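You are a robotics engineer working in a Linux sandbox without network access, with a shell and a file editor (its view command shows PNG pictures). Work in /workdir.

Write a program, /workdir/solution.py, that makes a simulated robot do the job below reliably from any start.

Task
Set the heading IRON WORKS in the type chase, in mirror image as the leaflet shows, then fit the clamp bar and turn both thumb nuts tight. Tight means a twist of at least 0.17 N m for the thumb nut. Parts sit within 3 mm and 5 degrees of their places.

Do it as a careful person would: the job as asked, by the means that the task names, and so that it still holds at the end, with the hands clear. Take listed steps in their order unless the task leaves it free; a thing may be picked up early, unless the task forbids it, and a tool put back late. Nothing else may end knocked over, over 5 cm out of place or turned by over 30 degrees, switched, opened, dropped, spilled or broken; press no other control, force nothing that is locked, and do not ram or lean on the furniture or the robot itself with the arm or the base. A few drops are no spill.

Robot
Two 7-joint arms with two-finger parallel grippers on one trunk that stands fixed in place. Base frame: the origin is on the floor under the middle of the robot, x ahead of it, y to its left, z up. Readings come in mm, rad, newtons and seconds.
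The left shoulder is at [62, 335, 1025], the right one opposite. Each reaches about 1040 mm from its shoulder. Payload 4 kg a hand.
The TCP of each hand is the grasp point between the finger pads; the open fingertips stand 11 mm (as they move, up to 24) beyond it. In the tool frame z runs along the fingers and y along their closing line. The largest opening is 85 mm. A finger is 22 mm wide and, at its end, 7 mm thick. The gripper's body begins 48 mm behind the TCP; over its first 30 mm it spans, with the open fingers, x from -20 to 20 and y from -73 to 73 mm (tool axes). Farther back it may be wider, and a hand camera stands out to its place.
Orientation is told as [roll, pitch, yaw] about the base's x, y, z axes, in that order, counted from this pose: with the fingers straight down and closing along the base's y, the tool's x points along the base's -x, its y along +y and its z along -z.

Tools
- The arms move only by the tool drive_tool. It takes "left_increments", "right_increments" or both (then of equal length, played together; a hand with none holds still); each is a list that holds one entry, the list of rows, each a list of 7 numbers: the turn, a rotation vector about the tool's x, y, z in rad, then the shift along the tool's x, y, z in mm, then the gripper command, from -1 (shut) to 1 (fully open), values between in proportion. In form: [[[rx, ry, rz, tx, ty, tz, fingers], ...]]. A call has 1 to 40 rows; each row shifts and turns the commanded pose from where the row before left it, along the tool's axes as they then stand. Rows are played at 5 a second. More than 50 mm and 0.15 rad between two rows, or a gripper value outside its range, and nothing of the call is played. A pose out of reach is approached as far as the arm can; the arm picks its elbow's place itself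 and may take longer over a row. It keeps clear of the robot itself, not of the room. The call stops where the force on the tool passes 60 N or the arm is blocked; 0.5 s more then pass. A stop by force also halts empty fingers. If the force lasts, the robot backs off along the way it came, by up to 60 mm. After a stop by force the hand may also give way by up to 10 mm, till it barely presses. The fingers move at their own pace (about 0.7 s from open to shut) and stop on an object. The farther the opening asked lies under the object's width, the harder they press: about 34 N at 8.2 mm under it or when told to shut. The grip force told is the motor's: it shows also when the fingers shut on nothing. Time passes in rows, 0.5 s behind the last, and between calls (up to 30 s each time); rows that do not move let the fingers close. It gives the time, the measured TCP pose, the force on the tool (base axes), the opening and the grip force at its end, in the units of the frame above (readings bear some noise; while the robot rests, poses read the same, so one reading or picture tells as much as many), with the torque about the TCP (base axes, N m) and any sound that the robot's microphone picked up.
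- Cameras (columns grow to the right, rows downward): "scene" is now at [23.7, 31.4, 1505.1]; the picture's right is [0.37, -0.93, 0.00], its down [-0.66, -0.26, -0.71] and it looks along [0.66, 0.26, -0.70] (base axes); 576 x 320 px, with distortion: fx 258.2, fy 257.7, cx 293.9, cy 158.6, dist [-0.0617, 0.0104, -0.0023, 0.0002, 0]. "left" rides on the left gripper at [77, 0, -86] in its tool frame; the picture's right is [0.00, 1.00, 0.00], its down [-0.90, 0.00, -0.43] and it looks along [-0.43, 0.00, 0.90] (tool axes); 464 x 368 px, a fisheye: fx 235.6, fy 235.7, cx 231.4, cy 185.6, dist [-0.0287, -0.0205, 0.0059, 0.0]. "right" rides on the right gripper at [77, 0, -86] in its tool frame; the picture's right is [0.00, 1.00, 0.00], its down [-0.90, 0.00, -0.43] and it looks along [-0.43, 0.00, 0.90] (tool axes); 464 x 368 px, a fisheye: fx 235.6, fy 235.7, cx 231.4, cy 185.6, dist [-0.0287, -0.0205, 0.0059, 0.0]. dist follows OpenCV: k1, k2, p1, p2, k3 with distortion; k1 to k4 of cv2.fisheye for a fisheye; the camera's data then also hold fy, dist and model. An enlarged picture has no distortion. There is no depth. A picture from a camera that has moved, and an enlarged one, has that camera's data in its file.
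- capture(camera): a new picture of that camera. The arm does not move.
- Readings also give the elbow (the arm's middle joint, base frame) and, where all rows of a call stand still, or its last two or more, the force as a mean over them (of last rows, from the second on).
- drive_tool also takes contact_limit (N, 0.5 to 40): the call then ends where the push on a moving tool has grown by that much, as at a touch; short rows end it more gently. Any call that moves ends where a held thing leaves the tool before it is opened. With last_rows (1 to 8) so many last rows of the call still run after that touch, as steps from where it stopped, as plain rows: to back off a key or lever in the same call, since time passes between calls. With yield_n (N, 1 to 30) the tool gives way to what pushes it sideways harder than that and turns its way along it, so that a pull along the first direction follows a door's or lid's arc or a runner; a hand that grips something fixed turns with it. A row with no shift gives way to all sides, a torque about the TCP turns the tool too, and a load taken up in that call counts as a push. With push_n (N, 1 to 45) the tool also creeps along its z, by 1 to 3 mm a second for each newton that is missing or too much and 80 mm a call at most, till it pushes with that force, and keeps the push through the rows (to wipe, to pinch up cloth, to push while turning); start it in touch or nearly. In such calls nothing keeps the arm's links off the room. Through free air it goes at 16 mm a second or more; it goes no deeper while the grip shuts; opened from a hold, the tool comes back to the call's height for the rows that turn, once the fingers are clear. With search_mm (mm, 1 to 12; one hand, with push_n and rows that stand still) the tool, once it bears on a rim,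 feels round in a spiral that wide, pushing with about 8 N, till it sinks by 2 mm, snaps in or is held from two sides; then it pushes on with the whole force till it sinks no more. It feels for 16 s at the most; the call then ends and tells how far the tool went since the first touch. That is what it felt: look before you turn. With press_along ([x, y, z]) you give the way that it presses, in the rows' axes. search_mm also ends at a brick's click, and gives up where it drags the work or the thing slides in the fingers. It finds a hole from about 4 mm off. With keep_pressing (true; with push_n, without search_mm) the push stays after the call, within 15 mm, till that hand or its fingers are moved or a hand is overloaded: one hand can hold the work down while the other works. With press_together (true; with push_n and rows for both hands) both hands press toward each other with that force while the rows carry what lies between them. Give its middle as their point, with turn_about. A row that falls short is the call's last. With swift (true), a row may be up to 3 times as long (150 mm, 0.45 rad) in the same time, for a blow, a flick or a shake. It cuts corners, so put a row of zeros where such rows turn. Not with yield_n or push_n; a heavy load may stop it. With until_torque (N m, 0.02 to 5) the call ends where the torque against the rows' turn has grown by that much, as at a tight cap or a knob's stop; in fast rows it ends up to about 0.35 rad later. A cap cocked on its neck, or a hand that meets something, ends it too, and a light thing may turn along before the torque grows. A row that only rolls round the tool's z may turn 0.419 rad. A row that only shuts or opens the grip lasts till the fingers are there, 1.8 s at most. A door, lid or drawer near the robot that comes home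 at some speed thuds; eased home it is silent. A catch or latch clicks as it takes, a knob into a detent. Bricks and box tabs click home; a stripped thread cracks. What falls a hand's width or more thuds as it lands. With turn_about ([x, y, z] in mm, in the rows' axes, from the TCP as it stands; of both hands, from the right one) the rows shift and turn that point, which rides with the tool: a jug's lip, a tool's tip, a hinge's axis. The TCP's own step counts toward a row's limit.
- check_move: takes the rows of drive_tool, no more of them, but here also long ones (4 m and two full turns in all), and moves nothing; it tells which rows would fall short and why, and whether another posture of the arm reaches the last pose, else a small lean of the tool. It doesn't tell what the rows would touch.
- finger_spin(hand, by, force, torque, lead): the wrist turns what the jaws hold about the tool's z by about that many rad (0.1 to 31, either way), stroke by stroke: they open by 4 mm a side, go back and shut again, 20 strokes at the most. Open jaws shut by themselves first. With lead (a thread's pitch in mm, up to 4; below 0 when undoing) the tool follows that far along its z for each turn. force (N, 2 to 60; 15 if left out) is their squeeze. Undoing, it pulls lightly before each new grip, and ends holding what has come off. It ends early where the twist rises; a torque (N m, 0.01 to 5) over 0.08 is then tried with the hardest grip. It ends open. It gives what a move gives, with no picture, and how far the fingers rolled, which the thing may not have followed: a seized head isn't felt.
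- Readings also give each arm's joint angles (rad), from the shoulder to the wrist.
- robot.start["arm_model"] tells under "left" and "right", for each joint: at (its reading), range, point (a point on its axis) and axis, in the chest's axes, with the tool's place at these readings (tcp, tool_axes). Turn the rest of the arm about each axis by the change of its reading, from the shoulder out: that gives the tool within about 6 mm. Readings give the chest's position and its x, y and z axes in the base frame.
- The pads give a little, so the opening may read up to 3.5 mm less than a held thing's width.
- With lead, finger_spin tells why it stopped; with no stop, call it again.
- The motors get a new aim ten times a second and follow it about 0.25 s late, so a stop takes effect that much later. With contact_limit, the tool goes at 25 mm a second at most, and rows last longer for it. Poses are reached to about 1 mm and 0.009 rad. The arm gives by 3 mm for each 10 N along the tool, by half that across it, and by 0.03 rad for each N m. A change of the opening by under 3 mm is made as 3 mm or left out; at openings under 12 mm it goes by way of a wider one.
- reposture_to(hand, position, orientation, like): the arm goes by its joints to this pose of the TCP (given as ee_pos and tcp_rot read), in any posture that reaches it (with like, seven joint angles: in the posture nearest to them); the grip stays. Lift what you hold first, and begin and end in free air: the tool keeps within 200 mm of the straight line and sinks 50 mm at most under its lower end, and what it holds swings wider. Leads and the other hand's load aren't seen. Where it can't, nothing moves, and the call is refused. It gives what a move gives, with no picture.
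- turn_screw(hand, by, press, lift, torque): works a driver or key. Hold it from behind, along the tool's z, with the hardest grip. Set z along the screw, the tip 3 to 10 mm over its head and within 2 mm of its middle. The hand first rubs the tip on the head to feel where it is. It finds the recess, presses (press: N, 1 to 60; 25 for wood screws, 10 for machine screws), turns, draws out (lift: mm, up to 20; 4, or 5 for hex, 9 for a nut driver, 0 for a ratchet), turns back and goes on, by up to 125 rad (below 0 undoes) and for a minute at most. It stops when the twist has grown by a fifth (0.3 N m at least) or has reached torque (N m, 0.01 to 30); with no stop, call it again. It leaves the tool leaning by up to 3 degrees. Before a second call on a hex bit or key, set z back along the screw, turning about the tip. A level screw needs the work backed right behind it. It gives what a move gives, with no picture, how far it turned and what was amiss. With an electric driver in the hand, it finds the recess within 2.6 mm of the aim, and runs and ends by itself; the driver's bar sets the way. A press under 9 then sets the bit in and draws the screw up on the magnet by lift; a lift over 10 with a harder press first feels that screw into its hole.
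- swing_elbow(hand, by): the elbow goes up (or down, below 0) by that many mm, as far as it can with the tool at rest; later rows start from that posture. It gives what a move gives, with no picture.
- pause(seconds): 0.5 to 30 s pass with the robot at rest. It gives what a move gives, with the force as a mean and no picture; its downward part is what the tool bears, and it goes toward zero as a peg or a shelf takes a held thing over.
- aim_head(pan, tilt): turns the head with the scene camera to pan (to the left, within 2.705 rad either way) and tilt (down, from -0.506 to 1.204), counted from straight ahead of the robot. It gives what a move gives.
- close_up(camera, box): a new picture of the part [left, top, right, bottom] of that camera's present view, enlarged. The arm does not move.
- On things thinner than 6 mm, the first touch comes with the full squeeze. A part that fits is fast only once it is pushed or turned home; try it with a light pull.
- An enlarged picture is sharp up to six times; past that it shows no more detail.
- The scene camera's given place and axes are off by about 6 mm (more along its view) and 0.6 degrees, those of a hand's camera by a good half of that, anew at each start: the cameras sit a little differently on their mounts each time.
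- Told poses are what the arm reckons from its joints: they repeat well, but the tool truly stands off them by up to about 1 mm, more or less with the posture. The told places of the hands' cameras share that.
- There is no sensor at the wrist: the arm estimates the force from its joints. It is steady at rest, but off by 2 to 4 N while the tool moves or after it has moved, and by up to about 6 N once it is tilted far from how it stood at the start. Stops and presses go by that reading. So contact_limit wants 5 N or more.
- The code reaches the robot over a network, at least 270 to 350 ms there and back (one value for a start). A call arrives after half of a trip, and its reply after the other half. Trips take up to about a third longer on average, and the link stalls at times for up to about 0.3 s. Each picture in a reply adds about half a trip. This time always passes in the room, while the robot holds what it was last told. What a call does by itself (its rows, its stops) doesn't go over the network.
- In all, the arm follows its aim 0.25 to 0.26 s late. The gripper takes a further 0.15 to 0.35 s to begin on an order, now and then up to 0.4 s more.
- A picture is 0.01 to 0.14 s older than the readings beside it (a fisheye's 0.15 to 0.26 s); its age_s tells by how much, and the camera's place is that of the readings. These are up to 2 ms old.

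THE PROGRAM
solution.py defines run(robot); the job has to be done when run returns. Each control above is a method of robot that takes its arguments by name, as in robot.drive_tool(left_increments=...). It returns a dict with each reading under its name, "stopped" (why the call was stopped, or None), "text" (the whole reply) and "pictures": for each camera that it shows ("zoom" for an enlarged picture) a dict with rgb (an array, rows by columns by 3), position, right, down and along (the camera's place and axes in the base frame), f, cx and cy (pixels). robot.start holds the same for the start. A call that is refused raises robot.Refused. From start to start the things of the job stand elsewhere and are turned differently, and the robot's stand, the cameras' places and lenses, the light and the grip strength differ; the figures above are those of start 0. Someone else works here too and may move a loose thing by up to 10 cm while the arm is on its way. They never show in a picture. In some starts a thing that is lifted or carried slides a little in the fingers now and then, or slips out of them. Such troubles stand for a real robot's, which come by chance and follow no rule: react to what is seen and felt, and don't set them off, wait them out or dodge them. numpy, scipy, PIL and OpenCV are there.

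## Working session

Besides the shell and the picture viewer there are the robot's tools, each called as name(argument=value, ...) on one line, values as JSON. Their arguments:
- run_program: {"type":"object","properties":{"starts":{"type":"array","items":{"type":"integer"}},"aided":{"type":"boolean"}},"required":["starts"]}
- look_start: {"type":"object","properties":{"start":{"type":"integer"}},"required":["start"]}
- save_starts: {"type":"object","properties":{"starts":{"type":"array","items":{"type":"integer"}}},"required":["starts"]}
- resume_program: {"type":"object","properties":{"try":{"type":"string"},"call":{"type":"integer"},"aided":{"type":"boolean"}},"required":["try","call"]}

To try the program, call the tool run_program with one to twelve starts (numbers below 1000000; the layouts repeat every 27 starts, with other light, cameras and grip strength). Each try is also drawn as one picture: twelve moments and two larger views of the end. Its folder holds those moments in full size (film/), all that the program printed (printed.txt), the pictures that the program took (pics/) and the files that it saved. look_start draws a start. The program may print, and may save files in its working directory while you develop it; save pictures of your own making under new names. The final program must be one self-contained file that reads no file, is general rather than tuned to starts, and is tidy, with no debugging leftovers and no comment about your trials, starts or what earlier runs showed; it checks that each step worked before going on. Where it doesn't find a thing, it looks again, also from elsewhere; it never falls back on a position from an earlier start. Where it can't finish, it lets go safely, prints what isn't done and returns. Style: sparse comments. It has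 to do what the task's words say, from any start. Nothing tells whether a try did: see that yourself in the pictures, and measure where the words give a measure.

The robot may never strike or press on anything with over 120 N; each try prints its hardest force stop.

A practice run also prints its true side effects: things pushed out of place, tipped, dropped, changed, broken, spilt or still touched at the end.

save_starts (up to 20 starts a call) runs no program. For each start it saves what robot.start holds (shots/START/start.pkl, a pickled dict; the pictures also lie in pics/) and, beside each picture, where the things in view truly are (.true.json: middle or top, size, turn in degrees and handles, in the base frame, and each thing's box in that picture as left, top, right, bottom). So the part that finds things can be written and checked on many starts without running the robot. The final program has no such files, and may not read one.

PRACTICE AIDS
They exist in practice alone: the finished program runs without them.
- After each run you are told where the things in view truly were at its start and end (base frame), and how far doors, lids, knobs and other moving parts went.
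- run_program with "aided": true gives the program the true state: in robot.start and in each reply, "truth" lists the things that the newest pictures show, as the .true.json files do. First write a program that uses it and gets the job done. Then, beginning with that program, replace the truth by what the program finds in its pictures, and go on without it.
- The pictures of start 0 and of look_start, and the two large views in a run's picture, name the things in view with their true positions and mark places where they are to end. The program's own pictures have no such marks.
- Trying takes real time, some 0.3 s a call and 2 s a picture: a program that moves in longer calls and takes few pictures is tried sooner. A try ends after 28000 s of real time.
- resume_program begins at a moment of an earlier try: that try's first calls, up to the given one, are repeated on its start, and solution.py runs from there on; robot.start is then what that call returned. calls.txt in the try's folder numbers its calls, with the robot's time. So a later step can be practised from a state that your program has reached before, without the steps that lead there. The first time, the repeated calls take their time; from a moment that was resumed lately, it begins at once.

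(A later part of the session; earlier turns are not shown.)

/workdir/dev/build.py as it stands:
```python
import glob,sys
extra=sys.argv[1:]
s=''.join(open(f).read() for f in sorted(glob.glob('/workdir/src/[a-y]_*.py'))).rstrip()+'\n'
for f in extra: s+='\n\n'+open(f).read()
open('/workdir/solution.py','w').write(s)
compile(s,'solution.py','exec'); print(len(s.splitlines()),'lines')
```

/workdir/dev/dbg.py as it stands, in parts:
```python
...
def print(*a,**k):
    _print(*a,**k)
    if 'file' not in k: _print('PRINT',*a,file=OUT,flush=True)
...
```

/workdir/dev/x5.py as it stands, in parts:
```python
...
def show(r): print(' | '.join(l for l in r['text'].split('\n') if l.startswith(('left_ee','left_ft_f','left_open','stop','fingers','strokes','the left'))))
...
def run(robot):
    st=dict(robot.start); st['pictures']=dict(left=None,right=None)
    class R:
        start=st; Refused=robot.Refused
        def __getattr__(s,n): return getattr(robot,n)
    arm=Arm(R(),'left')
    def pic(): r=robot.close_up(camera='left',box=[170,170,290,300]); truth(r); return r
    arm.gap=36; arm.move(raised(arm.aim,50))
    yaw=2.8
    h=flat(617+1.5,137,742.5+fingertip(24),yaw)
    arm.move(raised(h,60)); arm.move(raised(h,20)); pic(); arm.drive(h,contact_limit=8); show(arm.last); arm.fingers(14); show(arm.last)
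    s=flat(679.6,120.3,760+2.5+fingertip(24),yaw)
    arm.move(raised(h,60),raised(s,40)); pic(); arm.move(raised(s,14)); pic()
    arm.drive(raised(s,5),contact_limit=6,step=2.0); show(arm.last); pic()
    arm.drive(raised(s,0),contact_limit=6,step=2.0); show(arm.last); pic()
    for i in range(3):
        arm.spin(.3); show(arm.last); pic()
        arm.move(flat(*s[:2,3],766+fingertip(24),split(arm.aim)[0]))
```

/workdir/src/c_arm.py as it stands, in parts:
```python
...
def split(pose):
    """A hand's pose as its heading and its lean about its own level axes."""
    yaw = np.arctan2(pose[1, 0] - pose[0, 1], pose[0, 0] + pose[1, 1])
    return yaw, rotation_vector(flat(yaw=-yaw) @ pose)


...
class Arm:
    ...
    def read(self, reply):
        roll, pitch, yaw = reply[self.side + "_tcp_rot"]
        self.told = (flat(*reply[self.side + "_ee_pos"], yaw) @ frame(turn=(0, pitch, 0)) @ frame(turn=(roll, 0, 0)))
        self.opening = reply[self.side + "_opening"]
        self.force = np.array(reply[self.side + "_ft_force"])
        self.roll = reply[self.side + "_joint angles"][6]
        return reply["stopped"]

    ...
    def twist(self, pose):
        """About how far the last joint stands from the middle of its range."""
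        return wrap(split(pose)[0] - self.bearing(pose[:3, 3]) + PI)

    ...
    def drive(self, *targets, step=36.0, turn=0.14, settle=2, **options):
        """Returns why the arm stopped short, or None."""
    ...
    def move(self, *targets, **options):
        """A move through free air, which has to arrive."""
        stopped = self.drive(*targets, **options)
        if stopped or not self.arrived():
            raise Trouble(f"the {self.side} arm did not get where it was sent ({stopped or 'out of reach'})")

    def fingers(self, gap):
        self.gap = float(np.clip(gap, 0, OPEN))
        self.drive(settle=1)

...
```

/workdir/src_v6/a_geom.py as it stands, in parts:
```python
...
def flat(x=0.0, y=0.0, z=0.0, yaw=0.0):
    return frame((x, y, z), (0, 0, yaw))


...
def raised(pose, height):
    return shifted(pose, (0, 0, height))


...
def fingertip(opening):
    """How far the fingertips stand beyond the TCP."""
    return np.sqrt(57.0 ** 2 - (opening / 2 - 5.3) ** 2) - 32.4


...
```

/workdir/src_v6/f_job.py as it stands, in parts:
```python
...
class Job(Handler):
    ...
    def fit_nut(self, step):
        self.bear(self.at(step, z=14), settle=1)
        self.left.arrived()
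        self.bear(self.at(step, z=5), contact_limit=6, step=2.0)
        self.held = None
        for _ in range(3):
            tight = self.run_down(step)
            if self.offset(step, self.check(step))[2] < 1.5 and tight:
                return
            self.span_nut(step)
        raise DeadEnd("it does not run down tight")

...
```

resume_program(try="031_start203", call=424, aided=true)

```text
start 203: the program crashed; ended at 971 s after 1 calls; force stops 0; side effects: none; picture: runs/037_start203/film.png
truly, at the start (base frame, mm): type chase middle [732.0, 186.0, 755.0], turned 98.0 degrees; spacing block middle [698.0, 394.0, 749.0], turned 129.0 degrees; letter i block middle [634.0, 640.0, 752.0], turned 172.0 degrees; letter r block middle [574.0, 315.0, 752.0], turned 52.0 degrees; letter o block middle [544.0, 98.0, 752.0], turned -97.0 degrees; letter n block middle [628.0, 336.0, 752.0], turned 92.0 degrees; spacing block middle [787.0, 448.0, 749.0], turned 24.0 degrees; letter w block middle [611.0, 251.0, 752.0], turned -47.0 degrees; letter o block middle [559.0, 494.0, 752.0], turned 157.0 degrees; letter r block middle [623.0, 459.0, 752.0], turned -142.0 degrees; letter k block middle [583.0, 180.0, 752.0], turned -44.0 degrees; letter s block middle [675.0, 612.0, 752.0], turned 156.0 degrees; clamp bar middle [749.0, -146.0, 745.0], turned 21.0 degrees; thumb nut middle [714.0, -38.0, 746.0], turned 135.0 degrees; thumb nut middle [587.0, 1.0, 746.0], turned 22.0 degrees; letter e block middle [690.0, 560.0, 752.0], turned -90.0 degrees
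truly, at the end (base frame, mm): type chase middle [698.0, 198.0, 755.0], turned 97.0 degrees; spacing block middle [665.0, 271.0, 759.0], turned 97.0 degrees; letter i block middle [667.0, 255.0, 762.0], turned 97.0 degrees; letter r block middle [670.0, 237.0, 762.0], turned 97.0 degrees; letter o block middle [715.0, 238.0, 762.0], turned -83.0 degrees; letter n block middle [677.0, 187.0, 762.0], turned -83.0 degrees; spacing block middle [680.0, 163.0, 759.0], turned 97.0 degrees; letter w block middle [711.0, 268.0, 762.0], turned 97.0 degrees; letter o block middle [673.0, 213.0, 762.0], turned 97.0 degrees; letter r block middle [719.0, 214.0, 762.0], turned 97.0 degrees; letter k block middle [722.0, 191.0, 762.0], turned 97.0 degrees; letter s block middle [724.0, 169.0, 762.0], turned 97.0 degrees; clamp bar middle [707.0, 132.0, 755.0], turned 97.0 degrees; thumb nut middle [690.0, 71.0, 746.0], turned -39.0 degrees; thumb nut middle [617.0, 137.0, 746.0], turned 40.0 degrees; slide leaflet middle [956.0, 25.0, 873.0], turned 90.0 degrees
Traceback (most recent call last):
  File "solution.py", line 2097, in run
    arm.gap=36; arm.move(raised(arm.aim,50))
                ~~~~~~~~^^^^^^^^^^^^^^^^^^^^
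  File "solution.py", line 1061, in move
    raise Trouble(f"the {self.side} arm did not get where it was sent ({stopped or 'out of reach'})")
<run_path>.Trouble: the left arm did not get where it was sent (out of reach)
```

```bash
cd /workdir && python - <<'EOF'
s=open('dev/x5.py').read()
s=s.replace("arm.gap=36; arm.move(raised(arm.aim,50))","print(st['text']); arm.gap=36; print(arm.twist(arm.aim),arm.roll); arm.drive(raised(arm.aim,50)); print(arm.last['text'],arm.aim[:3,3],split(arm.aim)); arm.aim=arm.pose")
open('dev/x5.py','w').write(s)
EOF
python dev/build.py dev/x5.py
```

```text
2107 lines
```

resume_program(try="031_start203", call=424, aided=true)

```text
start 203: the program ran to its end; ended at 1180 s after 23 calls; force stops 0; side effects: none; picture: runs/038_start203/film.png
truly, at the start (base frame, mm): type chase middle [732.0, 186.0, 755.0], turned 98.0 degrees; spacing block middle [698.0, 394.0, 749.0], turned 129.0 degrees; letter i block middle [634.0, 640.0, 752.0], turned 172.0 degrees; letter r block middle [574.0, 315.0, 752.0], turned 52.0 degrees; letter o block middle [544.0, 98.0, 752.0], turned -97.0 degrees; letter n block middle [628.0, 336.0, 752.0], turned 92.0 degrees; spacing block middle [787.0, 448.0, 749.0], turned 24.0 degrees; letter w block middle [611.0, 251.0, 752.0], turned -47.0 degrees; letter o block middle [559.0, 494.0, 752.0], turned 157.0 degrees; letter r block middle [623.0, 459.0, 752.0], turned -142.0 degrees; letter k block middle [583.0, 180.0, 752.0], turned -44.0 degrees; letter s block middle [675.0, 612.0, 752.0], turned 156.0 degrees; clamp bar middle [749.0, -146.0, 745.0], turned 21.0 degrees; thumb nut middle [714.0, -38.0, 746.0], turned 135.0 degrees; thumb nut middle [587.0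, 1.0, 746.0], turned 22.0 degrees; letter e block middle [690.0, 560.0, 752.0], turned -90.0 degrees
truly, at the end (base frame, mm): type chase middle [697.0, 198.0, 755.0], turned 97.0 degrees; spacing block middle [665.0, 271.0, 759.0], turned 97.0 degrees; letter i block middle [667.0, 255.0, 762.0], turned 97.0 degrees; letter r block middle [669.0, 238.0, 762.0], turned 97.0 degrees; letter o block middle [715.0, 238.0, 762.0], turned -83.0 degrees; letter n block middle [675.0, 187.0, 762.0], turned -83.0 degrees; spacing block middle [678.0, 163.0, 759.0], turned 97.0 degrees; letter w block middle [711.0, 268.0, 762.0], turned 97.0 degrees; letter o block middle [673.0, 214.0, 762.0], turned 97.0 degrees; letter r block middle [718.0, 214.0, 762.0], turned 97.0 degrees; letter k block middle [720.0, 191.0, 762.0], turned 97.0 degrees; letter s block middle [723.0, 169.0, 762.0], turned 97.0 degrees; clamp bar middle [706.0, 132.0, 755.0], turned 97.0 degrees; thumb nut middle [690.0, 71.0, 746.0], turned -39.0 degrees; thumb nut middle [618.0, 47.0, 746.0], turned 38.0 degrees; slide leaflet middle [956.0, 25.0, 873.0], turned 90.0 degrees

left_joint angles: [0.731, 1.407, 1.611, 0.89, -1.484, 1.698, -3.056]
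left_elbow: [378.2, 60.9, 1086.9]
left hand out of reach, approached as far as the arm can: row 1 (row 1: joint 7 at its end (1 is at the shoulder); short by 9.0 mm and 0.0 rad)
right_ee_pos: [392.5, -501.8, 1060.5]
right_tcp_rot: [0.0, -0.004, 2.675]
right_ft_force: [-2.6, 0.7, 0.1]
right_ft_torque: [0.16, -0.33, -0.08]
right_opening: 31.6
right_finger_force: 0.0
right_joint angles: [-0.108, 0.166, 0.447, 1.642, -0.073, 1.353, 0.101]
right_elbow: [130.9, -344.0, 1439.0]
left joints allow a turn about the tool's z of: [6.109, 0.0]
chest position: [-0.1, 0.1, 1024.7]
chest axes: [[1.0, 0.0, 0.0], [0.0, 1.0, 0.0], [0.0, 0.0, 1.0]]
head pan, tilt: [0.403, 0.997]
stops so far: 1, the hardest at 60 N [689.3 109.2 846.9] (np.float64(0.08894399857664471), array([-0.02, -0.01, -0.  ]))
    [690.0, 71.0, 746.0] -39.0 180
    [618.0, 47.0, 746.0] 38.0 180
left_ee_pos: [618.4, 136.7, 766.9] | left_ft_force: [2.4, -1.1, -0.5] | left_opening: 34.8 | stops so far: 1, the hardest at 60 N
left_ee_pos: [618.5, 136.6, 767.0] | left_ft_force: [2.4, -1.1, -0.5] | left_opening: 14.0 | stops so far: 1, the hardest at 60 N
    [690.0, 71.0, 746.0] -39.0 180
    [618.0, 47.0, 746.0] 38.0 180
    [690.0, 71.0, 746.0] -39.0 180
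    [618.0, 47.0, 746.0] 38.0 180
left_ee_pos: [679.9, 120.6, 791.7] | left_ft_force: [1.1, 0.0, -0.5] | left_opening: 14.0 | stops so far: 1, the hardest at 60 N
    [690.0, 71.0, 746.0] -39.0 180
    [618.0, 47.0, 746.0] 38.0 180
left_ee_pos: [680.0, 120.7, 787.0] | left_ft_force: [1.6, -0.9, 1.2] | left_opening: 14.0 | stops so far: 1, the hardest at 60 N
    [690.0, 71.0, 746.0] -39.0 180
    [618.0, 47.0, 746.0] 38.0 180
left_ee_pos: [677.8, 120.6, 784.8] | left_ft_force: [2.3, -0.1, 0.5] | left_opening: 14.0 | stops so far: 1, the hardest at 60 N | fingers rolled: 11.694 | strokes: 7
    [690.0, 71.0, 746.0] -39.0 180
    [618.0, 47.0, 746.0] 38.0 180
left_ee_pos: [676.8, 121.7, 790.0] | left_ft_force: [1.8, -1.1, -0.6] | left_opening: 14.0 | stops so far: 1, the hardest at 60 N | fingers rolled: 13.265 | strokes: 5
    [690.0, 71.0, 746.0] -39.0 180
    [618.0, 47.0, 746.0] 38.0 180
left_ee_pos: [676.7, 120.6, 790.8] | left_ft_force: [-0.1, 0.9, 0.0] | left_opening: 14.0 | stops so far: 1, the hardest at 60 N | fingers rolled: 6.685 | strokes: 5 | stopped: it turns too hard, or the strokes slip, at about 0.18 N m
    [690.0, 71.0, 746.0] -39.0 180
    [618.0, 47.0, 746.0] 38.0 180
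```

```bash
cd /workdir && cp src_v6/c_arm.py src/c_arm.py && python - <<'EOF'
s=open('dev/x5.py').read()
a=s.index("    print(st['text'])"); b=s.index("    s=flat(679.6")
s=s[:a]+'''    arm.gap=36; yaw=2.8; arm.drive(flat(689,109,850,yaw)); arm.aim=arm.pose
    arm.move(flat(620,100,850,yaw))
    for _ in range(2):
        r=robot.capture(camera='left'); c=min((t['centre'] for t in r['truth'] if 'nut' in t['name']),key=lambda c:c[0])
        h=flat(c[0]+1.2,c[1],742.5+fingertip(24),yaw)
        arm.move(raised(h,60))
    arm.move(raised(h,20)); pic(); arm.drive(h,contact_limit=8); show(arm.last); arm.fingers(14); show(arm.last)
    if arm.opening<20: return
'''+s[b:]
s=s.replace("split(arm.aim)[0]))","yaw))")
open('dev/x5.py','w').write(s)
EOF
python dev/build.py dev/x5.py
```

```text
2109 lines
```

resume_program(try="031_start203", call=424, aided=true)

```text
start 203: the program ran to its end; ended at 988 s after 10 calls; force stops 0; side effects: none; picture: runs/039_start203/film.png
truly, at the start (base frame, mm): type chase middle [732.0, 186.0, 755.0], turned 98.0 degrees; spacing block middle [698.0, 394.0, 749.0], turned 129.0 degrees; letter i block middle [634.0, 640.0, 752.0], turned 172.0 degrees; letter r block middle [574.0, 315.0, 752.0], turned 52.0 degrees; letter o block middle [544.0, 98.0, 752.0], turned -97.0 degrees; letter n block middle [628.0, 336.0, 752.0], turned 92.0 degrees; spacing block middle [787.0, 448.0, 749.0], turned 24.0 degrees; letter w block middle [611.0, 251.0, 752.0], turned -47.0 degrees; letter o block middle [559.0, 494.0, 752.0], turned 157.0 degrees; letter r block middle [623.0, 459.0, 752.0], turned -142.0 degrees; letter k block middle [583.0, 180.0, 752.0], turned -44.0 degrees; letter s block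 middle [675.0, 612.0, 752.0], turned 156.0 degrees; clamp bar middle [749.0, -146.0, 745.0], turned 21.0 degrees; thumb nut middle [714.0, -38.0, 746.0], turned 135.0 degrees; thumb nut middle [587.0, 1.0, 746.0], turned 22.0 degrees; letter e block middle [690.0, 560.0, 752.0], turned -90.0 degrees
truly, at the end (base frame, mm): type chase middle [698.0, 198.0, 755.0], turned 97.0 degrees; spacing block middle [665.0, 271.0, 759.0], turned 97.0 degrees; letter i block middle [667.0, 255.0, 762.0], turned 97.0 degrees; letter r block middle [670.0, 237.0, 762.0], turned 97.0 degrees; letter o block middle [715.0, 238.0, 762.0], turned -83.0 degrees; letter n block middle [677.0, 187.0, 762.0], turned -83.0 degrees; spacing block middle [680.0, 163.0, 759.0], turned 97.0 degrees; letter w block middle [711.0, 268.0, 762.0], turned 97.0 degrees; letter o block middle [673.0, 213.0, 762.0], turned 97.0 degrees; letter r block middle [719.0, 214.0, 762.0], turned 97.0 degrees; letter k block middle [722.0, 191.0, 762.0], turned 97.0 degrees; letter s block middle [724.0, 169.0, 762.0], turned 97.0 degrees; clamp bar middle [707.0, 132.0, 755.0], turned 97.0 degrees; thumb nut middle [690.0, 71.0, 746.0], turned -39.0 degrees; thumb nut middle [618.0, 47.0, 746.0], turned 38.0 degrees; slide leaflet middle [956.0, 25.0, 873.0], turned 90.0 degrees
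    [690.0, 71.0, 746.0] -39.0 180
    [618.0, 47.0, 746.0] 38.0 180
left_ee_pos: [618.6, 137.5, 766.7] | left_ft_force: [0.5, -0.9, 1.3] | left_opening: 34.8 | stops so far: 1, the hardest at 60 N
left_ee_pos: [618.7, 137.4, 766.9] | left_ft_force: [0.5, -0.9, 1.3] | left_opening: 14.0 | stops so far: 1, the hardest at 60 N
```

```bash
cd /workdir && python - <<'EOF'
s=open('dev/x5.py').read()
s=s.replace("        arm.move(raised(h,60))\n","        arm.move(raised(h,60)); arm.move(raised(h,24)); print(c)\n").replace("for _ in range(2):\n        r=robot.cap","for _ in range(3):\n        r=robot.cap")
open('dev/x5.py','w').write(s)
EOF
python dev/build.py dev/x5.py
```

```text
2109 lines
```

resume_program(try="031_start203", call=424, aided=true)

```text
start 203: the program ran to its end; ended at 1208 s after 32 calls; force stops 0; side effects: none; picture: runs/040_start203/film.png
truly, at the start (base frame, mm): type chase middle [732.0, 186.0, 755.0], turned 98.0 degrees; spacing block middle [698.0, 394.0, 749.0], turned 129.0 degrees; letter i block middle [634.0, 640.0, 752.0], turned 172.0 degrees; letter r block middle [574.0, 315.0, 752.0], turned 52.0 degrees; letter o block middle [544.0, 98.0, 752.0], turned -97.0 degrees; letter n block middle [628.0, 336.0, 752.0], turned 92.0 degrees; spacing block middle [787.0, 448.0, 749.0], turned 24.0 degrees; letter w block middle [611.0, 251.0, 752.0], turned -47.0 degrees; letter o block middle [559.0, 494.0, 752.0], turned 157.0 degrees; letter r block middle [623.0, 459.0, 752.0], turned -142.0 degrees; letter k block middle [583.0, 180.0, 752.0], turned -44.0 degrees; letter s block middle [675.0, 612.0, 752.0], turned 156.0 degrees; clamp bar middle [749.0, -146.0, 745.0], turned 21.0 degrees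; thumb nut middle [714.0, -38.0, 746.0], turned 135.0 degrees; thumb nut middle [587.0, 1.0, 746.0], turned 22.0 degrees; letter e block middle [690.0, 560.0, 752.0], turned -90.0 degrees
truly, at the end (base frame, mm): type chase middle [698.0, 198.0, 755.0], turned 97.0 degrees; spacing block middle [665.0, 271.0, 759.0], turned 97.0 degrees; letter i block middle [667.0, 255.0, 762.0], turned 97.0 degrees; letter r block middle [670.0, 237.0, 762.0], turned 97.0 degrees; letter o block middle [715.0, 238.0, 762.0], turned -83.0 degrees; letter n block middle [677.0, 187.0, 762.0], turned -83.0 degrees; spacing block middle [680.0, 163.0, 759.0], turned 97.0 degrees; letter w block middle [711.0, 268.0, 762.0], turned 97.0 degrees; letter o block middle [673.0, 214.0, 762.0], turned 97.0 degrees; letter r block middle [719.0, 214.0, 762.0], turned 97.0 degrees; letter k block middle [722.0, 191.0, 762.0], turned 97.0 degrees; letter s block middle [724.0, 169.0, 762.0], turned 97.0 degrees; clamp bar middle [707.0, 132.0, 755.0], turned 97.0 degrees; thumb nut middle [690.0, 71.0, 746.0], turned -39.0 degrees; thumb nut middle [677.0, 121.0, 766.0], turned -65.0 degrees; slide leaflet middle [956.0, 25.0, 873.0], turned 90.0 degrees
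[617.0, 137.0, 746.0]
[618.0, 47.0, 746.0]
[618.0, 47.0, 746.0]
    [690.0, 71.0, 746.0] -39.0 180
    [618.0, 47.0, 746.0] 38.0 180
left_ee_pos: [619.2, 46.9, 766.3] | left_ft_force: [1.2, -1.1, 0.2] | left_opening: 34.8 | stops so far: 1, the hardest at 60 N
left_ee_pos: [619.2, 46.8, 766.4] | left_ft_force: [1.8, 1.1, -0.9] | left_opening: 24.0 | stops so far: 1, the hardest at 60 N
    [690.0, 71.0, 746.0] -39.0 180
    [678.0, 121.0, 807.0] 38.0 180
    [690.0, 71.0, 746.0] -39.0 180
    [678.0, 120.0, 780.0] 33.0 180
left_ee_pos: [679.2, 120.4, 791.1] | left_ft_force: [1.3, -1.9, 0.9] | left_opening: 23.6 | stops so far: 1, the hardest at 60 N
    [690.0, 71.0, 746.0] -39.0 180
    [678.0, 120.0, 771.0] 33.0 180
left_ee_pos: [679.6, 120.1, 787.0] | left_ft_force: [0.5, -1.3, 2.1] | left_opening: 23.6 | stops so far: 1, the hardest at 60 N
    [690.0, 71.0, 746.0] -39.0 180
    [678.0, 120.0, 766.0] 33.0 180
left_ee_pos: [677.2, 121.1, 785.6] | left_ft_force: [1.3, -2.1, -0.4] | left_opening: 35.6 | stops so far: 1, the hardest at 60 N | fingers rolled: 14.661 | strokes: 6
    [690.0, 71.0, 746.0] -39.0 180
    [677.0, 121.0, 766.0] -87.0 180
left_ee_pos: [677.3, 121.6, 789.3] | left_ft_force: [1.9, -0.1, 0.7] | left_opening: 35.6 | stops so far: 1, the hardest at 60 N | fingers rolled: 15.533 | strokes: 6
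    [690.0, 71.0, 746.0] -39.0 180
    [678.0, 121.0, 766.0] 105.0 180
left_ee_pos: [678.5, 121.3, 788.9] | left_ft_force: [1.5, -1.1, -0.7] | left_opening: 35.6 | stops so far: 1, the hardest at 60 N | fingers rolled: 15.533 | strokes: 6
    [690.0, 71.0, 746.0] -39.0 180
    [677.0, 121.0, 766.0] -65.0 180
```

```bash
cd /workdir && ls runs/040_start203/pics | head -30; ls runs/031_start203/pics | grep png | sed -n 85,125p | tr '\n' ' '; python - <<'EOF'
import cv2,numpy as np,json,glob
d='runs/031_start203/pics/'
fs=sorted(glob.glob(d+'*_zoom.png'))
sel=[f for f in fs if 335<=int(f.split('/')[-1][:3])<=392 or int(f.split('/')[-1][:3]) in (449,454,456)]
ims=[]
for f in sel:
    im=cv2.imread(f); im=cv2.resize(im,(310,310)); im=(255*(im/255)**.7).astype(np.uint8); cv2.putText(im,f.split('/')[-1][:3],(5,20),0,.7,(0,255,0),2); ims.append(im)
while len(ims)%6: ims.append(ims[0]*0)
cv2.imwrite('tmp_a.png',np.vstack([np.hstack(ims[i:i+6]) for i in range(0,len(ims),6)]))
EOF
```

```text
481_left.json
481_left.png
484_left.json
484_left.png
487_left.json
487_left.png
491_zoom.json
491_zoom.png
495_zoom.json
495_zoom.png
497_zoom.json
497_zoom.png
499_zoom.json
499_zoom.png
501_zoom.json
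501_zoom.png
504_zoom.json
504_zoom.png
508_zoom.json
508_zoom.png
512_zoom.json
512_zoom.png
306_zoom.png 308_zoom.png 310_zoom.png 322_zoom.png 324_zoom.png 326_zoom.png 328_zoom.png 331_zoom.png 335_zoom.png 337_zoom.png 338_zoom.png 347_zoom.png 349_zoom.png 354_zoom.png 356_zoom.png 357_zoom.png 366_zoom.png 368_zoom.png 371_zoom.png 383_zoom.png 388_zoom.png 390_zoom.png 391_zoom.png 417_zoom.png 419_zoom.png 421_zoom.png 423_zoom.png 426_zoom.png 428_zoom.png 430_zoom.png 432_zoom.png 434_zoom.png 445_zoom.png 447_zoom.png 449_zoom.png 454_zoom.png 456_zoom.png 457_zoom.png 490_zoom.png 518_zoom.png 546_zoom.png 
```

View /workdir/tmp_a.png

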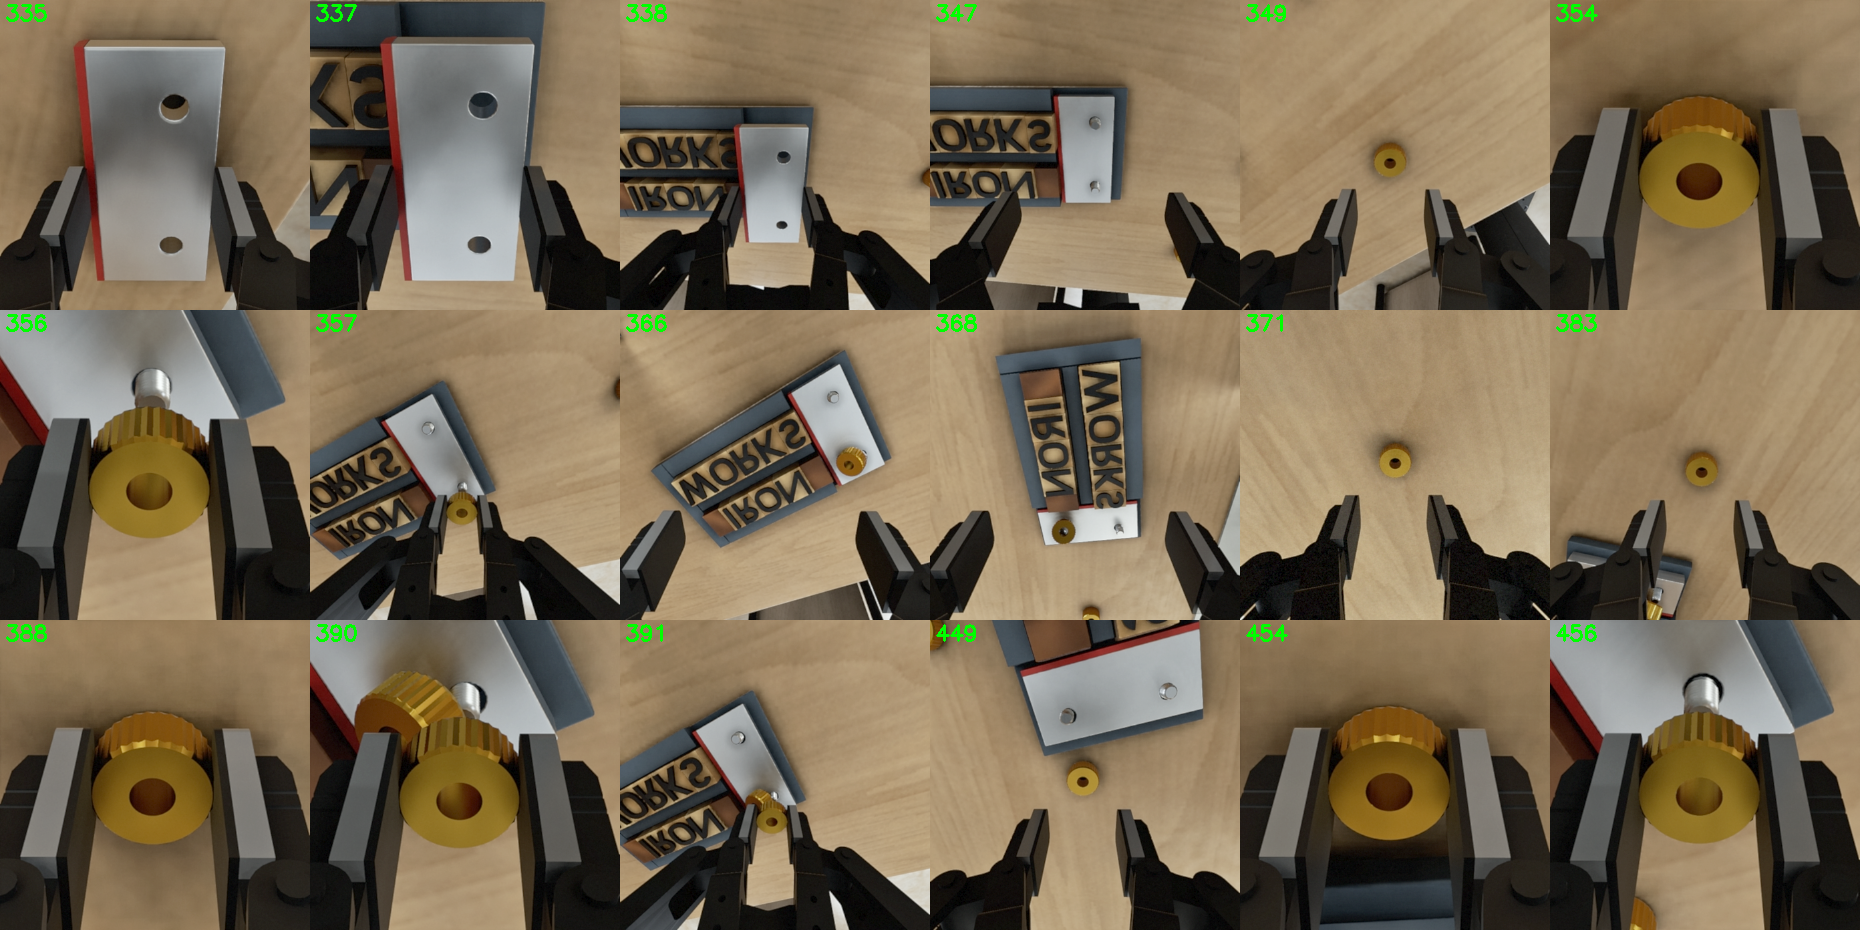

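```bash
cd /workdir && grep -n "def visible_samples" -A32 src/b_vision.py; grep -n "^def find(" -A48 src/b_vision.py; grep -n "^def distinct" -A14 src/b_vision.py; grep -n "^def find_fallen" -A75 src/b_vision.py; cat dev/drop.py dev/bardrop.py
```

```text
87:def visible_samples(view, shape, local, cover):
88-    """local: the shape's pose in the camera frame; cover: (pose, box) pairs that may hide it."""
89-    s = shape.samples
90-    eye = inv(local)[:3, 3]
91-    way = eye - s[:, :3]
92-    way /= norm(way, axis=1)[:, None]
93-    keep = facing(s, (way * s[:, 6:9]).sum(1), (way * s[:, 9:12]).sum(1))
94-    uv = view.pixels(apply(local, s[:, :3]))
95-    keep &= (uv > 4).all(1) & (uv < np.array(view.rgb.shape[1::-1]) - 5).all(1)
96-    s = s[keep]
97-    for box in shape.solids:
98-        s = s[~hidden(s[:, :3], eye, box)]
99-    for pose, box in cover:
100-        there = inv(pose) @ view.camera
101-        s = s[~hidden(apply(there @ local, s[:, :3]), there[:3, 3], box)]
102-    return s
103-
104-
105-def edge_profiles(view, uv, normal, reach):
106-    """Offsets (pixels) across each predicted edge point, the colour step at each, and its peaks."""
107-    offsets = np.arange(-np.ceil(reach) - 2, np.ceil(reach) + 2.1, 0.5)
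108-    profile = 0
109-    for side in (-2, -1, 0, 1, 2):
110-        at = (uv + side * normal[:, ::-1] * [-1, 1])[:, None] + offsets[None, :, None] * normal[:, None]
111-        profile = profile + cv2.remap(view.smooth, at.astype(np.float32), None, cv2.INTER_LINEAR,
112-                                      borderMode=cv2.BORDER_REPLICATE) / 5
113-    slope = norm(profile[:, 2:] - profile[:, :-2], axis=2) / (profile[:, 1:-1].mean(2) + 40)
114-    return offsets[2:-2], slope, slope[:, 1:-1] * (slope[:, 1:-1] > slope[:, :-2]) * (slope[:, 1:-1] >= slope[:, 2:])
115-
116-
117-def sureness(step):
118-    return np.clip(step / 0.05 - 0.2, 0, 1)
119-
296:def find(view, sort, around, radius, cover=(), table=None, spread=ON_TABLE):
297-    """Upright parts of one sort within radius of a pose on the plane that they stand on, best first."""
298-    name, step, least, contrast = LOOKS[sort]
299-    size = SHAPES["W" if sort == "letter" else sort].size
300-    top = size[2] + (RELIEF / 2 if sort == "letter" else 0)
301-    half = step * np.ceil((radius + norm(size[:2]) / 2 + 25) / step)
302-    plane = around @ flat(z=top)
303-    image, seen = view.plan(plane, half, cover, step)
304-    maps = features(image, view.wood)
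305-    feature = maps[name]
306-
307-    def mean(values, sigma):
308-        return (cv2.GaussianBlur((values * seen).astype(np.float32), (0, 0), sigma / step)
309-                / (cv2.GaussianBlur(seen.astype(np.float32), (0, 0), sigma / step) + 0.05))
310-
311-    if sort == "letter":
312-        response, floor = mean(feature - mean(feature, 16), 5), 0.05
313-    elif sort == "chase":
314-        filled = ndimage.grey_closing(feature, 9)
315-        response, floor = mean(filled, 35) - 0.5 * mean(filled, 90), 0.2
316-    else:
317-        response, floor = mean(feature, size[0] / 4), 0.7 * contrast
318-    among_wood = mean(maps["wood"], max(18, size[0])) > 0.35
319-    eye = (inv(plane) @ view.camera)[:3, 3]
320-    parts = []
321-    for peak in peaks_of(response * among_wood * seen, floor, int(max(13, size[0] / 2) / step))[:40]:
322-        spot = peak * step - half
323-        if norm(spot) > radius + size[0] / 3 or (table and not table.margin(apply(around, (*spot, 0)))):
324-            continue
325-        templates = LETTERS if sort == "letter" else silhouette_templates(
326-            sort, (eye[:2] - spot) / (eye[2] + size[2]), step)
327-        hits = templates.match(feature, seen, peak, 11)
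328-        options = []
329-        for score, strength, kind, yaw, at in hits[:3]:
330-            if score > max(least, hits[0][0] - 0.1) and strength > contrast:
331-                guess = around @ flat(*(at * step - half), 0, yaw)
332-                if sort == "bar":
333-                    turns, how = [PI * reversed_bar(view, guess)], dict(starts=guesses((0, 1.5, 3), range(-4, 5, 2)))
334-                else:
335-                    turns, how = [0, PI] if sort == "chase" else [0], dict(reaches=(1.5 * step,) * 2 + REACHES[1:])
336-                fits = [refine([view], SHAPES[kind], guess @ flat(yaw=turn), spread, cover, **how) for turn in turns]
337-                options += [Part(kind, pose, (score + quality) / 2) for pose, quality in fits]
338-        parts += best_first(options)[:1]
339-    return distinct([part for part in parts if sort != "letter" or inked(view, part)])
340-
341-
342-def ink_levels(view, kind, pose):
343-    """How dark a letter's face is, and how much darker the letter itself."""
344-    image, _ = view.plan(pose @ flat(z=BODY + 2), 20)
375:def distinct(parts):
376-    kept = []
377-    for part in best_first(parts):
378-        if not any(overlap(part, other) for other in kept):
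379-            kept.append(part)
380-    return kept
381-
382-
383-def edge_maps(view, scale):
384-    """For eight directions, whether an edge runs that way near each pixel of the shrunken picture."""
385-    small = cv2.resize(view.smooth, None, fx=2 * scale, fy=2 * scale, interpolation=cv2.INTER_AREA)
386-    dx, dy = (cv2.Sobel(small, cv2.CV_32F, *order) / 8 for order in ((1, 0), (0, 1)))
387-    slopes = np.array([norm(dy * np.cos(a) - dx * np.sin(a), axis=2) for a in np.arange(8) * PI / 8])
388-    slopes /= small.mean(2) + 40
389-    steepest = slopes.max(0) + 1e-6
505:def find_fallen(views, kind, around, radius, solids):
506-    """The ways in which a part may lie among the solids within radius of a point on the table, best first."""
507-    shape, middle = SHAPES[kind], centre_of(kind)
508-    if kind in GLYPHS:
509-        shape = Shape(shape.size)
510-        shape.cuboid(*SHAPES[kind].solids[0])
511-    cover = solids + [(flat(*around), ((-500, -500, -50), (500, 500, 0)))]
512-    peaks = np.array([apply(pose, corners(box)) for pose, box in solids])
513-
514-    def fitted(guess, reaches=REACHES, level=False):
515-        spread, grid = ((5, 5, 1, 0.02, 0.02, 10), SMALL_MOVES) if level else (ANY_POSE, None)
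516-        pose, quality = refine(views, shape, guess, spread, cover, reaches, frame((guess @ middle)[:3, 3]), grid=grid)
517-        if kind in GLYPHS:
518-            quality += ink_match(views, kind, pose, cover)
519-        points = apply(pose, SHAPES[kind].samples[:, :3])
520-        sunk = depth_in(points, cover).max()
521-        propped = solids and max(depth_in(points, solids).max(), depth_in(peaks, [(pose, shape.box)]).max()) > -3
522-        stance = 0.05 if level else 0 if propped else -0.2
523-        return Part(kind, pose, quality + stance - 0.1 * max(0, sunk - 2, -sunk - 2.5))
524-
525-    found = [fitted(guess, (3, 2.5) + REACHES) for guess in likely_poses(views, kind, around, radius, cover)]
526-    for part in best_first(found)[:5]:
527-        for pose in swapped(part, 9) if kind in GLYPHS else [part.pose]:
528-            lying = laid_flat(kind, pose, around[2] + np.array([0, FLOOR, RAIL_TOP]))
529-            found += [fitted(pose)] + ([] if lying is None else [fitted(lying, REACHES[3:], True)])
530-    return best_first(found)
531-
532-
533-def table_level(views, aims):
534-    """The height at which neighbouring pictures of the table agree best."""
535-    def texture(view, plane):
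536-        image, seen = view.plan(plane, 120, step=3.0)
537-        grey = np.log(image.mean(2) + 20)
538-        return np.clip(grey - cv2.GaussianBlur(grey, (0, 0), 3), -0.1, 0.1), seen
539-
540-    def agreement(z):
541-        total = 0.0
542-        for i in range(len(views) - 1):
543-            plane = flat(*(aims[i] + aims[i + 1])[:2] / 2, z)
544-            (a, seen_a), (b, seen_b) = texture(views[i], plane), texture(views[i + 1], plane)
545-            a, b = a[seen_a & seen_b], b[seen_a & seen_b]
546-            total += a @ b / (norm(a) * norm(b) + 1)
547-        return total
548-
549-    return max(aims[0][2] + np.arange(-120, 121, 6), key=agreement)
550-
551-
552-def pad_sights(views):
553-    return [(view, pad_shape(view.opening), lambda x: inv(MOUNT @ nudge(np.pad(x, (0, 3)))), []) for view in views]
554-
555-
556-def lens_by_pads(views):
557-    """Roughly how a camera sits on its mount, by where it sees the finger pads."""
558-    starts = itertools.product(range(-8, 9, 2), range(-8, 9, 2), range(-16, 17, 4))
559-    return np.pad(best_fit(pad_sights(views), (6, 6, 8), starts, (2, 1.5, 1), (1, 0.7, 0.6))[0], (0, 3))
560-
561-
562-def calibrate(pad_views, chase_views, chase):
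563-    """Fits how the camera sits on its mount together with the chase's pose; returns the quality and both."""
564-    def chase_at(x):
565-        return chase @ nudge([*x[6:9], 0, 0, x[9]])
566-
567-    def sight(view):
568-        return view, SHAPES["chase"], lambda x: inv(view.told @ nudge(x)) @ chase_at(x), view.gripper()
569-
570-    sights = pad_sights(pad_views) + [sight(view) for view in chase_views]
571-    rough = lens_by_pads(pad_views)
572-    starts = [np.array([*rough, *shift, 0]) for shift in itertools.product((-4, 0, 4), repeat=3)]
573-    for _ in range(4):
574-        x, quality = best_fit(sights, (5, 5, 6, 0.6, 0.6, 0.6, 8, 8, 10, 5), starts, (3, 2.5, 2, 1.5, 1),
575-                              (1.5, 1, 1, 0.7, 0.6, 0.6))
576-        chase = chase_at(x)
577-    return quality, x[:6], chase
578-
579-
580-class Table:
_rng=None; _dropped=set(); _carry=Job.carry; _in_fit=[None]
_fit=Job.fit
def _f(self,step):
    _in_fit[0]=step; tr('STEP',step.name); _fit(self,step)
Job.fit=_f
def _truth(j,kind):
    r=j.robot.capture(camera='scene'); r2=j.robot.capture(camera='left'); T={}
    for t in (r.get('truth') or [])+(r2.get('truth') or []):
        if kind_of(t['name'])==kind: T[tuple(t['centre'])]=(t['centre'],'in chase',apply(inv(j.chase),t['centre']).round(1).tolist(),t['yaw'],'tilt',t['tilt'])
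    tr('TRUTH',kind,list(T.values()))
def _c(self,pose):
    global _rng
    step=_in_fit[0]
    if _rng is None: _rng=np.random.default_rng(int(abs(self.chase[0,3]*1000))%100000)
    if sys._getframe(1).f_code.co_name=='fit' and step not in _dropped and _rng.random()<DROP_P:
        _dropped.add(step); arm=self.grasp.arm; part=self.held
        mode=_rng.random()
        if mode<.35: _carry(self,pose); tr('DROP hover',step.name); g=arm.gap; arm.fingers(self.grasp.width+3)
        else:
            d=(part.pose[:3,3]-pose[:3,3])*[1,1,0]; d=apply(flat(yaw=_rng.normal()*.6),d/norm(d)); r=_rng.uniform(0,45)
            p0=shifted(pose@flat(yaw=_rng.normal()*.2),d*(r+60)); p1=shifted(p0,-d*70)
            if arm.slack(self.aloft(p0)@self.grasp.grip)<0 or self.room(self.aloft(p0)@self.grasp.grip)<5: d=-d; p0=shifted(pose,d*(r+60)); p1=shifted(p0,-d*70)
            _carry(self,p0); tr('DROP moving',step.name,r); g=arm.gap; arm.gap=self.grasp.width+3; arm.drive(self.aloft(p1)@self.grasp.grip,step=24.,settle=1)
        arm.fingers(g)
        try: self.bear(settle=1)
        finally: _truth(self,part.kind)
    _carry(self,pose)
Job.carry=_c
_l=Job.locate
def _loc(self,kind,*a):
    r=_l(self,kind,*a); _truth(self,kind); return r
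Job.locate=_loc
_wrap('pick',lambda j,r,p,g:tr('PICKED',_pp(p),g.arm.side,g.width,split(p.pose@g.grip)[1]))
DROP_P=.75
def _rd(self,step):
    self.left.spin(.3); self.done.add(step); raise DeadEnd('test ends')
def _fn(self,step):
    self.bear(self.at(step, z=14), settle=1); self.left.arrived(); self.bear(self.at(step, z=5), contact_limit=6, step=2.0)
    self.held=None; self.left.spin(.3); self.check(step)
Job.fit_nut=_fn
STEPS[:] = [BAR]
_n=[0]; _c0=Job.carry
def _c1(self,pose):
    if sys._getframe(1).f_code.co_name=='fit' and _n[0]<3:
        _n[0]+=1; rng=np.random.default_rng(int(abs(self.chase[0,3]*1000))%100000+_n[0]); arm=self.grasp.arm; part=self.held
        for _ in range(30):
            p=pose@flat(rng.uniform(-30,60),rng.uniform(-60,60),0,rng.normal()*.5)
            if arm.slack(self.aloft(p)@self.grasp.grip)>0 and self.room(self.aloft(p)@self.grasp.grip)>5: break
        _c0(self,p); tr('DROP'); g=arm.gap; arm.fingers(self.grasp.width+3); arm.fingers(g); self.bear(settle=1)
    _c0(self,pose)
Job.carry=_c1
```

save_starts(starts=[1000,1001,1002,1003,1004,1005,1006,1007,1008,1009,1010,1011,1012,1013,1014,1015,1016,1017,1018,1019])

```text
shots/1000: start.pkl, pics/000_scene.true.json, pics/000_right.true.json, pics/000_left.true.json
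shots/1001: start.pkl, pics/000_scene.true.json, pics/000_right.true.json, pics/000_left.true.json
shots/1002: start.pkl, pics/000_scene.true.json, pics/000_right.true.json, pics/000_left.true.json
shots/1003: start.pkl, pics/000_scene.true.json, pics/000_right.true.json, pics/000_left.true.json
shots/1004: start.pkl, pics/000_scene.true.json, pics/000_right.true.json, pics/000_left.true.json
shots/1005: start.pkl, pics/000_scene.true.json, pics/000_right.true.json, pics/000_left.true.json
shots/1006: start.pkl, pics/000_scene.true.json, pics/000_right.true.json, pics/000_left.true.json
shots/1007: start.pkl, pics/000_scene.true.json, pics/000_right.true.json, pics/000_left.true.json
shots/1008: start.pkl, pics/000_scene.true.json, pics/000_right.true.json, pics/000_left.true.json
shots/1009: start.pkl, pics/000_scene.true.json, pics/000_right.true.json, pics/000_left.true.json
shots/1010: start.pkl, pics/000_scene.true.json, pics/000_right.true.json, pics/000_left.true.json
shots/1011: start.pkl, pics/000_scene.true.json, pics/000_right.true.json, pics/000_left.true.json
shots/1012: start.pkl, pics/000_scene.true.json, pics/000_right.true.json, pics/000_left.true.json
shots/1013: start.pkl, pics/000_scene.true.json, pics/000_right.true.json, pics/000_left.true.json
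shots/1014: start.pkl, pics/000_scene.true.json, pics/000_right.true.json, pics/000_left.true.json
shots/1015: start.pkl, pics/000_scene.true.json, pics/000_right.true.json, pics/000_left.true.json
shots/1016: start.pkl, pics/000_scene.true.json, pics/000_right.true.json, pics/000_left.true.json
shots/1017: start.pkl, pics/000_scene.true.json, pics/000_right.true.json, pics/000_left.true.json
shots/1018: start.pkl, pics/000_scene.true.json, pics/000_right.true.json, pics/000_left.true.json
shots/1019: start.pkl, pics/000_scene.true.json, pics/000_right.true.json, pics/000_left.true.json
```

```bash
cd /workdir && python - <<'EOF'
import pickle,glob,numpy as np
np.set_printoptions(precision=2,suppress=True,linewidth=200)
n=0
for f in sorted(glob.glob('shots/*/start.pkl'),key=lambda f:int(f.split('/')[1])):
    s=pickle.load(open(f,'rb')); n+=1
    for h in ('left','right'):
        q=np.array(s[h+'_joint angles'])
        if q[1]<0 or q[5]<0 or max(abs(q[[0,2,4]]))>1.5: print(f.split('/')[1],int(f.split('/')[1])%27,h,q,s[h+'_ee_pos'],s[h+'_tcp_rot'])
print(n)
EOF
grep -n "def facing" -A6 src/b_vision.py; grep -n "^def likely_poses" -A50 src/b_vision.py
```

```text
201 12 left [ 2.07 -0.71  1.3   1.65  0.68  1.69  2.38] [420.6, 344.3, 1079.2] [0.0, -0.001, 0.0]
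206 17 left [-1.03  0.59 -1.65  1.6   0.59  1.59  2.52] [419.8, 345.6, 1078.1] [0.0, -0.002, 0.002]
1019 20 left [-0.93  0.67 -1.64  1.63  0.67  1.57  2.41] [433.6, 328.5, 1053.5] [0.0, -0.002, 0.002]
59
81:def facing(samples, one, two):
82-    """Which edge samples show, given how far the two faces of each are turned to the eye."""
83-    return np.choose(samples[:, 12].astype(int),
84-                     [np.maximum(one, two) > 0.1, np.minimum(one, two) > 0.1, (one > 0.1) & (two <= 0.1)])
85-
86-
87-def visible_samples(view, shape, local, cover):
482:def likely_poses(views, kind, around, radius, solids):
483-    size, turns = SHAPES[kind].size, orientations(kind)
484-    tile = np.mgrid[-19:20:2.0, -19:20:2.0, 4:52:2.5].reshape(3, -1).T
485-    hits = []
486-    for offset in np.mgrid[-80:81:40, -80:81:40, 0:1].reshape(3, -1).T:
487-        if norm(offset) > radius:
488-            continue
489-        centres = around + offset + tile
490-        gap = -depth_in(centres, solids)
491-        centres = centres[(gap > size.min() / 2 - 3) & (gap < norm(np.sort(size)[:2]) / 2 + 4)]
492-        if len(centres):
493-            matches = [edge_scores(view, kind, turns, centres) for view in views]
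494-            totals = (sum(scores[i][pixels] for scores, pixels in matches) for i in range(len(turns)))
495-            hits += [(total.max(), turn, centres[total.argmax()]) for turn, total in zip(turns, totals)]
496-    body = apply(inv(centre_of(kind)), SHAPES[kind].samples[::3, :3])
497-    tried = []
498-    for _, turn, centre in sorted(hits, key=lambda hit: -hit[0])[:3000]:
499-        if len(tried) < 80 and depth_in(body @ turn.T + centre, solids).max() < 5 and not any(
500-                norm(centre - c) < 5 and np.trace(turn.T @ t) > 2.85 for t, c in tried):
501-            tried.append((turn, centre))
502-    return [frame(centre, rotation_vector(turn)) @ inv(centre_of(kind)) for turn, centre in tried]
503-
504-
505-def find_fallen(views, kind, around, radius, solids):
506-    """The ways in which a part may lie among the solids within radius of a point on the table, best first."""
507-    shape, middle = SHAPES[kind], centre_of(kind)
508-    if kind in GLYPHS:
509-        shape = Shape(shape.size)
510-        shape.cuboid(*SHAPES[kind].solids[0])
511-    cover = solids + [(flat(*around), ((-500, -500, -50), (500, 500, 0)))]
512-    peaks = np.array([apply(pose, corners(box)) for pose, box in solids])
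513-
514-    def fitted(guess, reaches=REACHES, level=False):
515-        spread, grid = ((5, 5, 1, 0.02, 0.02, 10), SMALL_MOVES) if level else (ANY_POSE, None)
516-        pose, quality = refine(views, shape, guess, spread, cover, reaches, frame((guess @ middle)[:3, 3]), grid=grid)
517-        if kind in GLYPHS:
518-            quality += ink_match(views, kind, pose, cover)
519-        points = apply(pose, SHAPES[kind].samples[:, :3])
520-        sunk = depth_in(points, cover).max()
521-        propped = solids and max(depth_in(points, solids).max(), depth_in(peaks, [(pose, shape.box)]).max()) > -3
522-        stance = 0.05 if level else 0 if propped else -0.2
523-        return Part(kind, pose, quality + stance - 0.1 * max(0, sunk - 2, -sunk - 2.5))
524-
525-    found = [fitted(guess, (3, 2.5) + REACHES) for guess in likely_poses(views, kind, around, radius, cover)]
526-    for part in best_first(found)[:5]:
527-        for pose in swapped(part, 9) if kind in GLYPHS else [part.pose]:
528-            lying = laid_flat(kind, pose, around[2] + np.array([0, FLOOR, RAIL_TOP]))
529-            found += [fitted(pose)] + ([] if lying is None else [fitted(lying, REACHES[3:], True)])
530-    return best_first(found)
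531-
532-
```

```bash
cd /workdir && sed -n 395,481p src/b_vision.py
```

```text
def orientations(kind):
    ups = np.array([d for d in itertools.product(range(-3, 4), repeat=3) if max(np.abs(d)) == 3], float)
    if kind == "nut":
        ups = np.array([(np.sin(a), 0, np.cos(a)) for a in np.arange(7) * PI / 12])
    elif kind == "bar":
        ups = np.array([(x, y, 1) for x in np.arange(-5, 6) / 6 for y in np.arange(-4, 5) / 9])
    elif SHAPES[kind].period < 2 * PI:
        ups = ups[ups[:, 1] >= 0]
    turns = np.arange(0, 2 * PI - 0.01, PI / (30 if kind == "bar" else 12))
    return np.array([flat(yaw=turn)[:3, :3] @ righting(up)[:3, :3] for up in ups for turn in turns])


def edge_scores(view, kind, turns, centres):
    """How well the edges of a part match a picture, by orientation and pixel, and the pixel of each nearby centre."""
    to_camera = inv(view.camera)
    middle = centres.mean(0)
    uv = view.pixels(apply(to_camera, middle + np.vstack([np.zeros(3), np.eye(3)])))
    scale = apply(to_camera, middle)[2] / view.K[0, 0] / 1.6
    project = scale * (uv[1:] - uv[0]).T @ turns
    s = SHAPES[kind].samples
    eye = view.camera[:3, 3] - middle
    eye = eye / norm(eye) @ turns
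    weight = facing(s, eye @ s[:, 6:9].T, eye @ s[:, 9:12].T) * np.where(s[:, 12] == EITHER, 1, 0.4)
    weight /= weight.sum(1, keepdims=True) + 10
    offset = np.rint(project @ (s[:, :3] - centre_of(kind)[:3, 3]).T).astype(int)
    tangent = project @ s[:, 3:6].T
    direction = np.rint(np.arctan2(tangent[:, 1], tangent[:, 0]) * 8 / PI).astype(int) % 8
    half = abs(offset).max()
    size = 2 * half + 1
    cell = (direction * size + offset[:, 1] + half) * size + offset[:, 0] + half
    used = np.nonzero(weight)
    templates = sparse.csr_matrix((weight[used].astype(np.float32), (used[0], cell[used])), (len(turns), 8 * size ** 2))
    maps = edge_maps(view, scale)
    at = np.rint((view.pixels(apply(to_camera, centres)) + 0.5) * scale - 0.5).astype(int)
    at, back = np.unique(np.clip(at, 0, np.array(maps.shape[:0:-1]) - 1), axis=0, return_inverse=True)
    windows = sliding_window_view(np.pad(maps, ((0, 0), (half, half), (half, half))), (size, size), (1, 2))
    scores = [templates @ np.moveaxis(windows[:, few[:, 1], few[:, 0]], 1, 3).reshape(-1, len(few))
              for few in np.array_split(at, len(at) // 64 + 1)]
    return np.hstack(scores), back.ravel()


def depth_in(points, solids):
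    """How deep each point lies in the solids; below zero, about how far it is from them."""
    depths = []
    for pose, (low, high) in solids:
        local = apply(inv(pose), points)
        depths.append(np.minimum(local - low, high - local).min(-1))
    return np.max(depths, axis=0)


@functools.cache
def skin(letter):
    """Samples of a letter block's faces, weighted 1 where these are inked and else 0."""
    shape = Shape(SHAPES[letter].size)
    box, = shape.solids = SHAPES[letter].solids
    glyph = draw(GLYPHS[letter], 0, 20)
    rows = [[*s[:2], BODY + RELIEF / 2, *EX, *s[9:12], *s[9:12], BOTH, 1] for s in SHAPES[letter].samples
            if s[12] == OUTLINE]
    for k, side in itertools.product(range(3), (0, 1)):
        normal = np.eye(3)[k] * (2 * side - 1)
        ranges = [np.arange(low + 1.5, high - 1, 2) for low, high in zip(*box)]
        ranges[k] = [box[side][k]]
        for x, y, z in itertools.product(*ranges):
            ink = glyph[round(y) + 20, round(x) + 20] if normal[2] > 0 else 0
            if not 0 < ink < 0.9:
                rows.append([x, y, z + RELIEF * ink, *EX, *normal, *normal, BOTH, ink > 0])
    shape.samples = np.array(rows)
    return shape


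def ink_match(views, letter, pose, cover):
    """Above 0 where pictures are dark just where a letter block in this pose has its ink."""
    rows = []
    for view in views:
        local = inv(view.camera) @ pose
        s = visible_samples(view, skin(letter), local, view.gripper() + cover)
        u, v = np.rint(view.pixels(apply(local, s[:, :3]))).astype(int).T
        eye = inv(local)[:3, 3]
        rows.append([abs(s[:, 6:9] @ eye) / norm(eye), features(view.smooth[v, u], view.wood)["ink"], s[:, 13]])
    area, dark, inky = np.hstack(rows)
    glyph, bare = area * inky, area * (1 - inky)
    contrast = glyph @ (dark - 0.3) / (glyph.sum() + 10)
    blots = bare @ np.clip(3 * dark - 1, 0, 1) / (bare.sum() + 1)
    return 0.8 * contrast - blots
```

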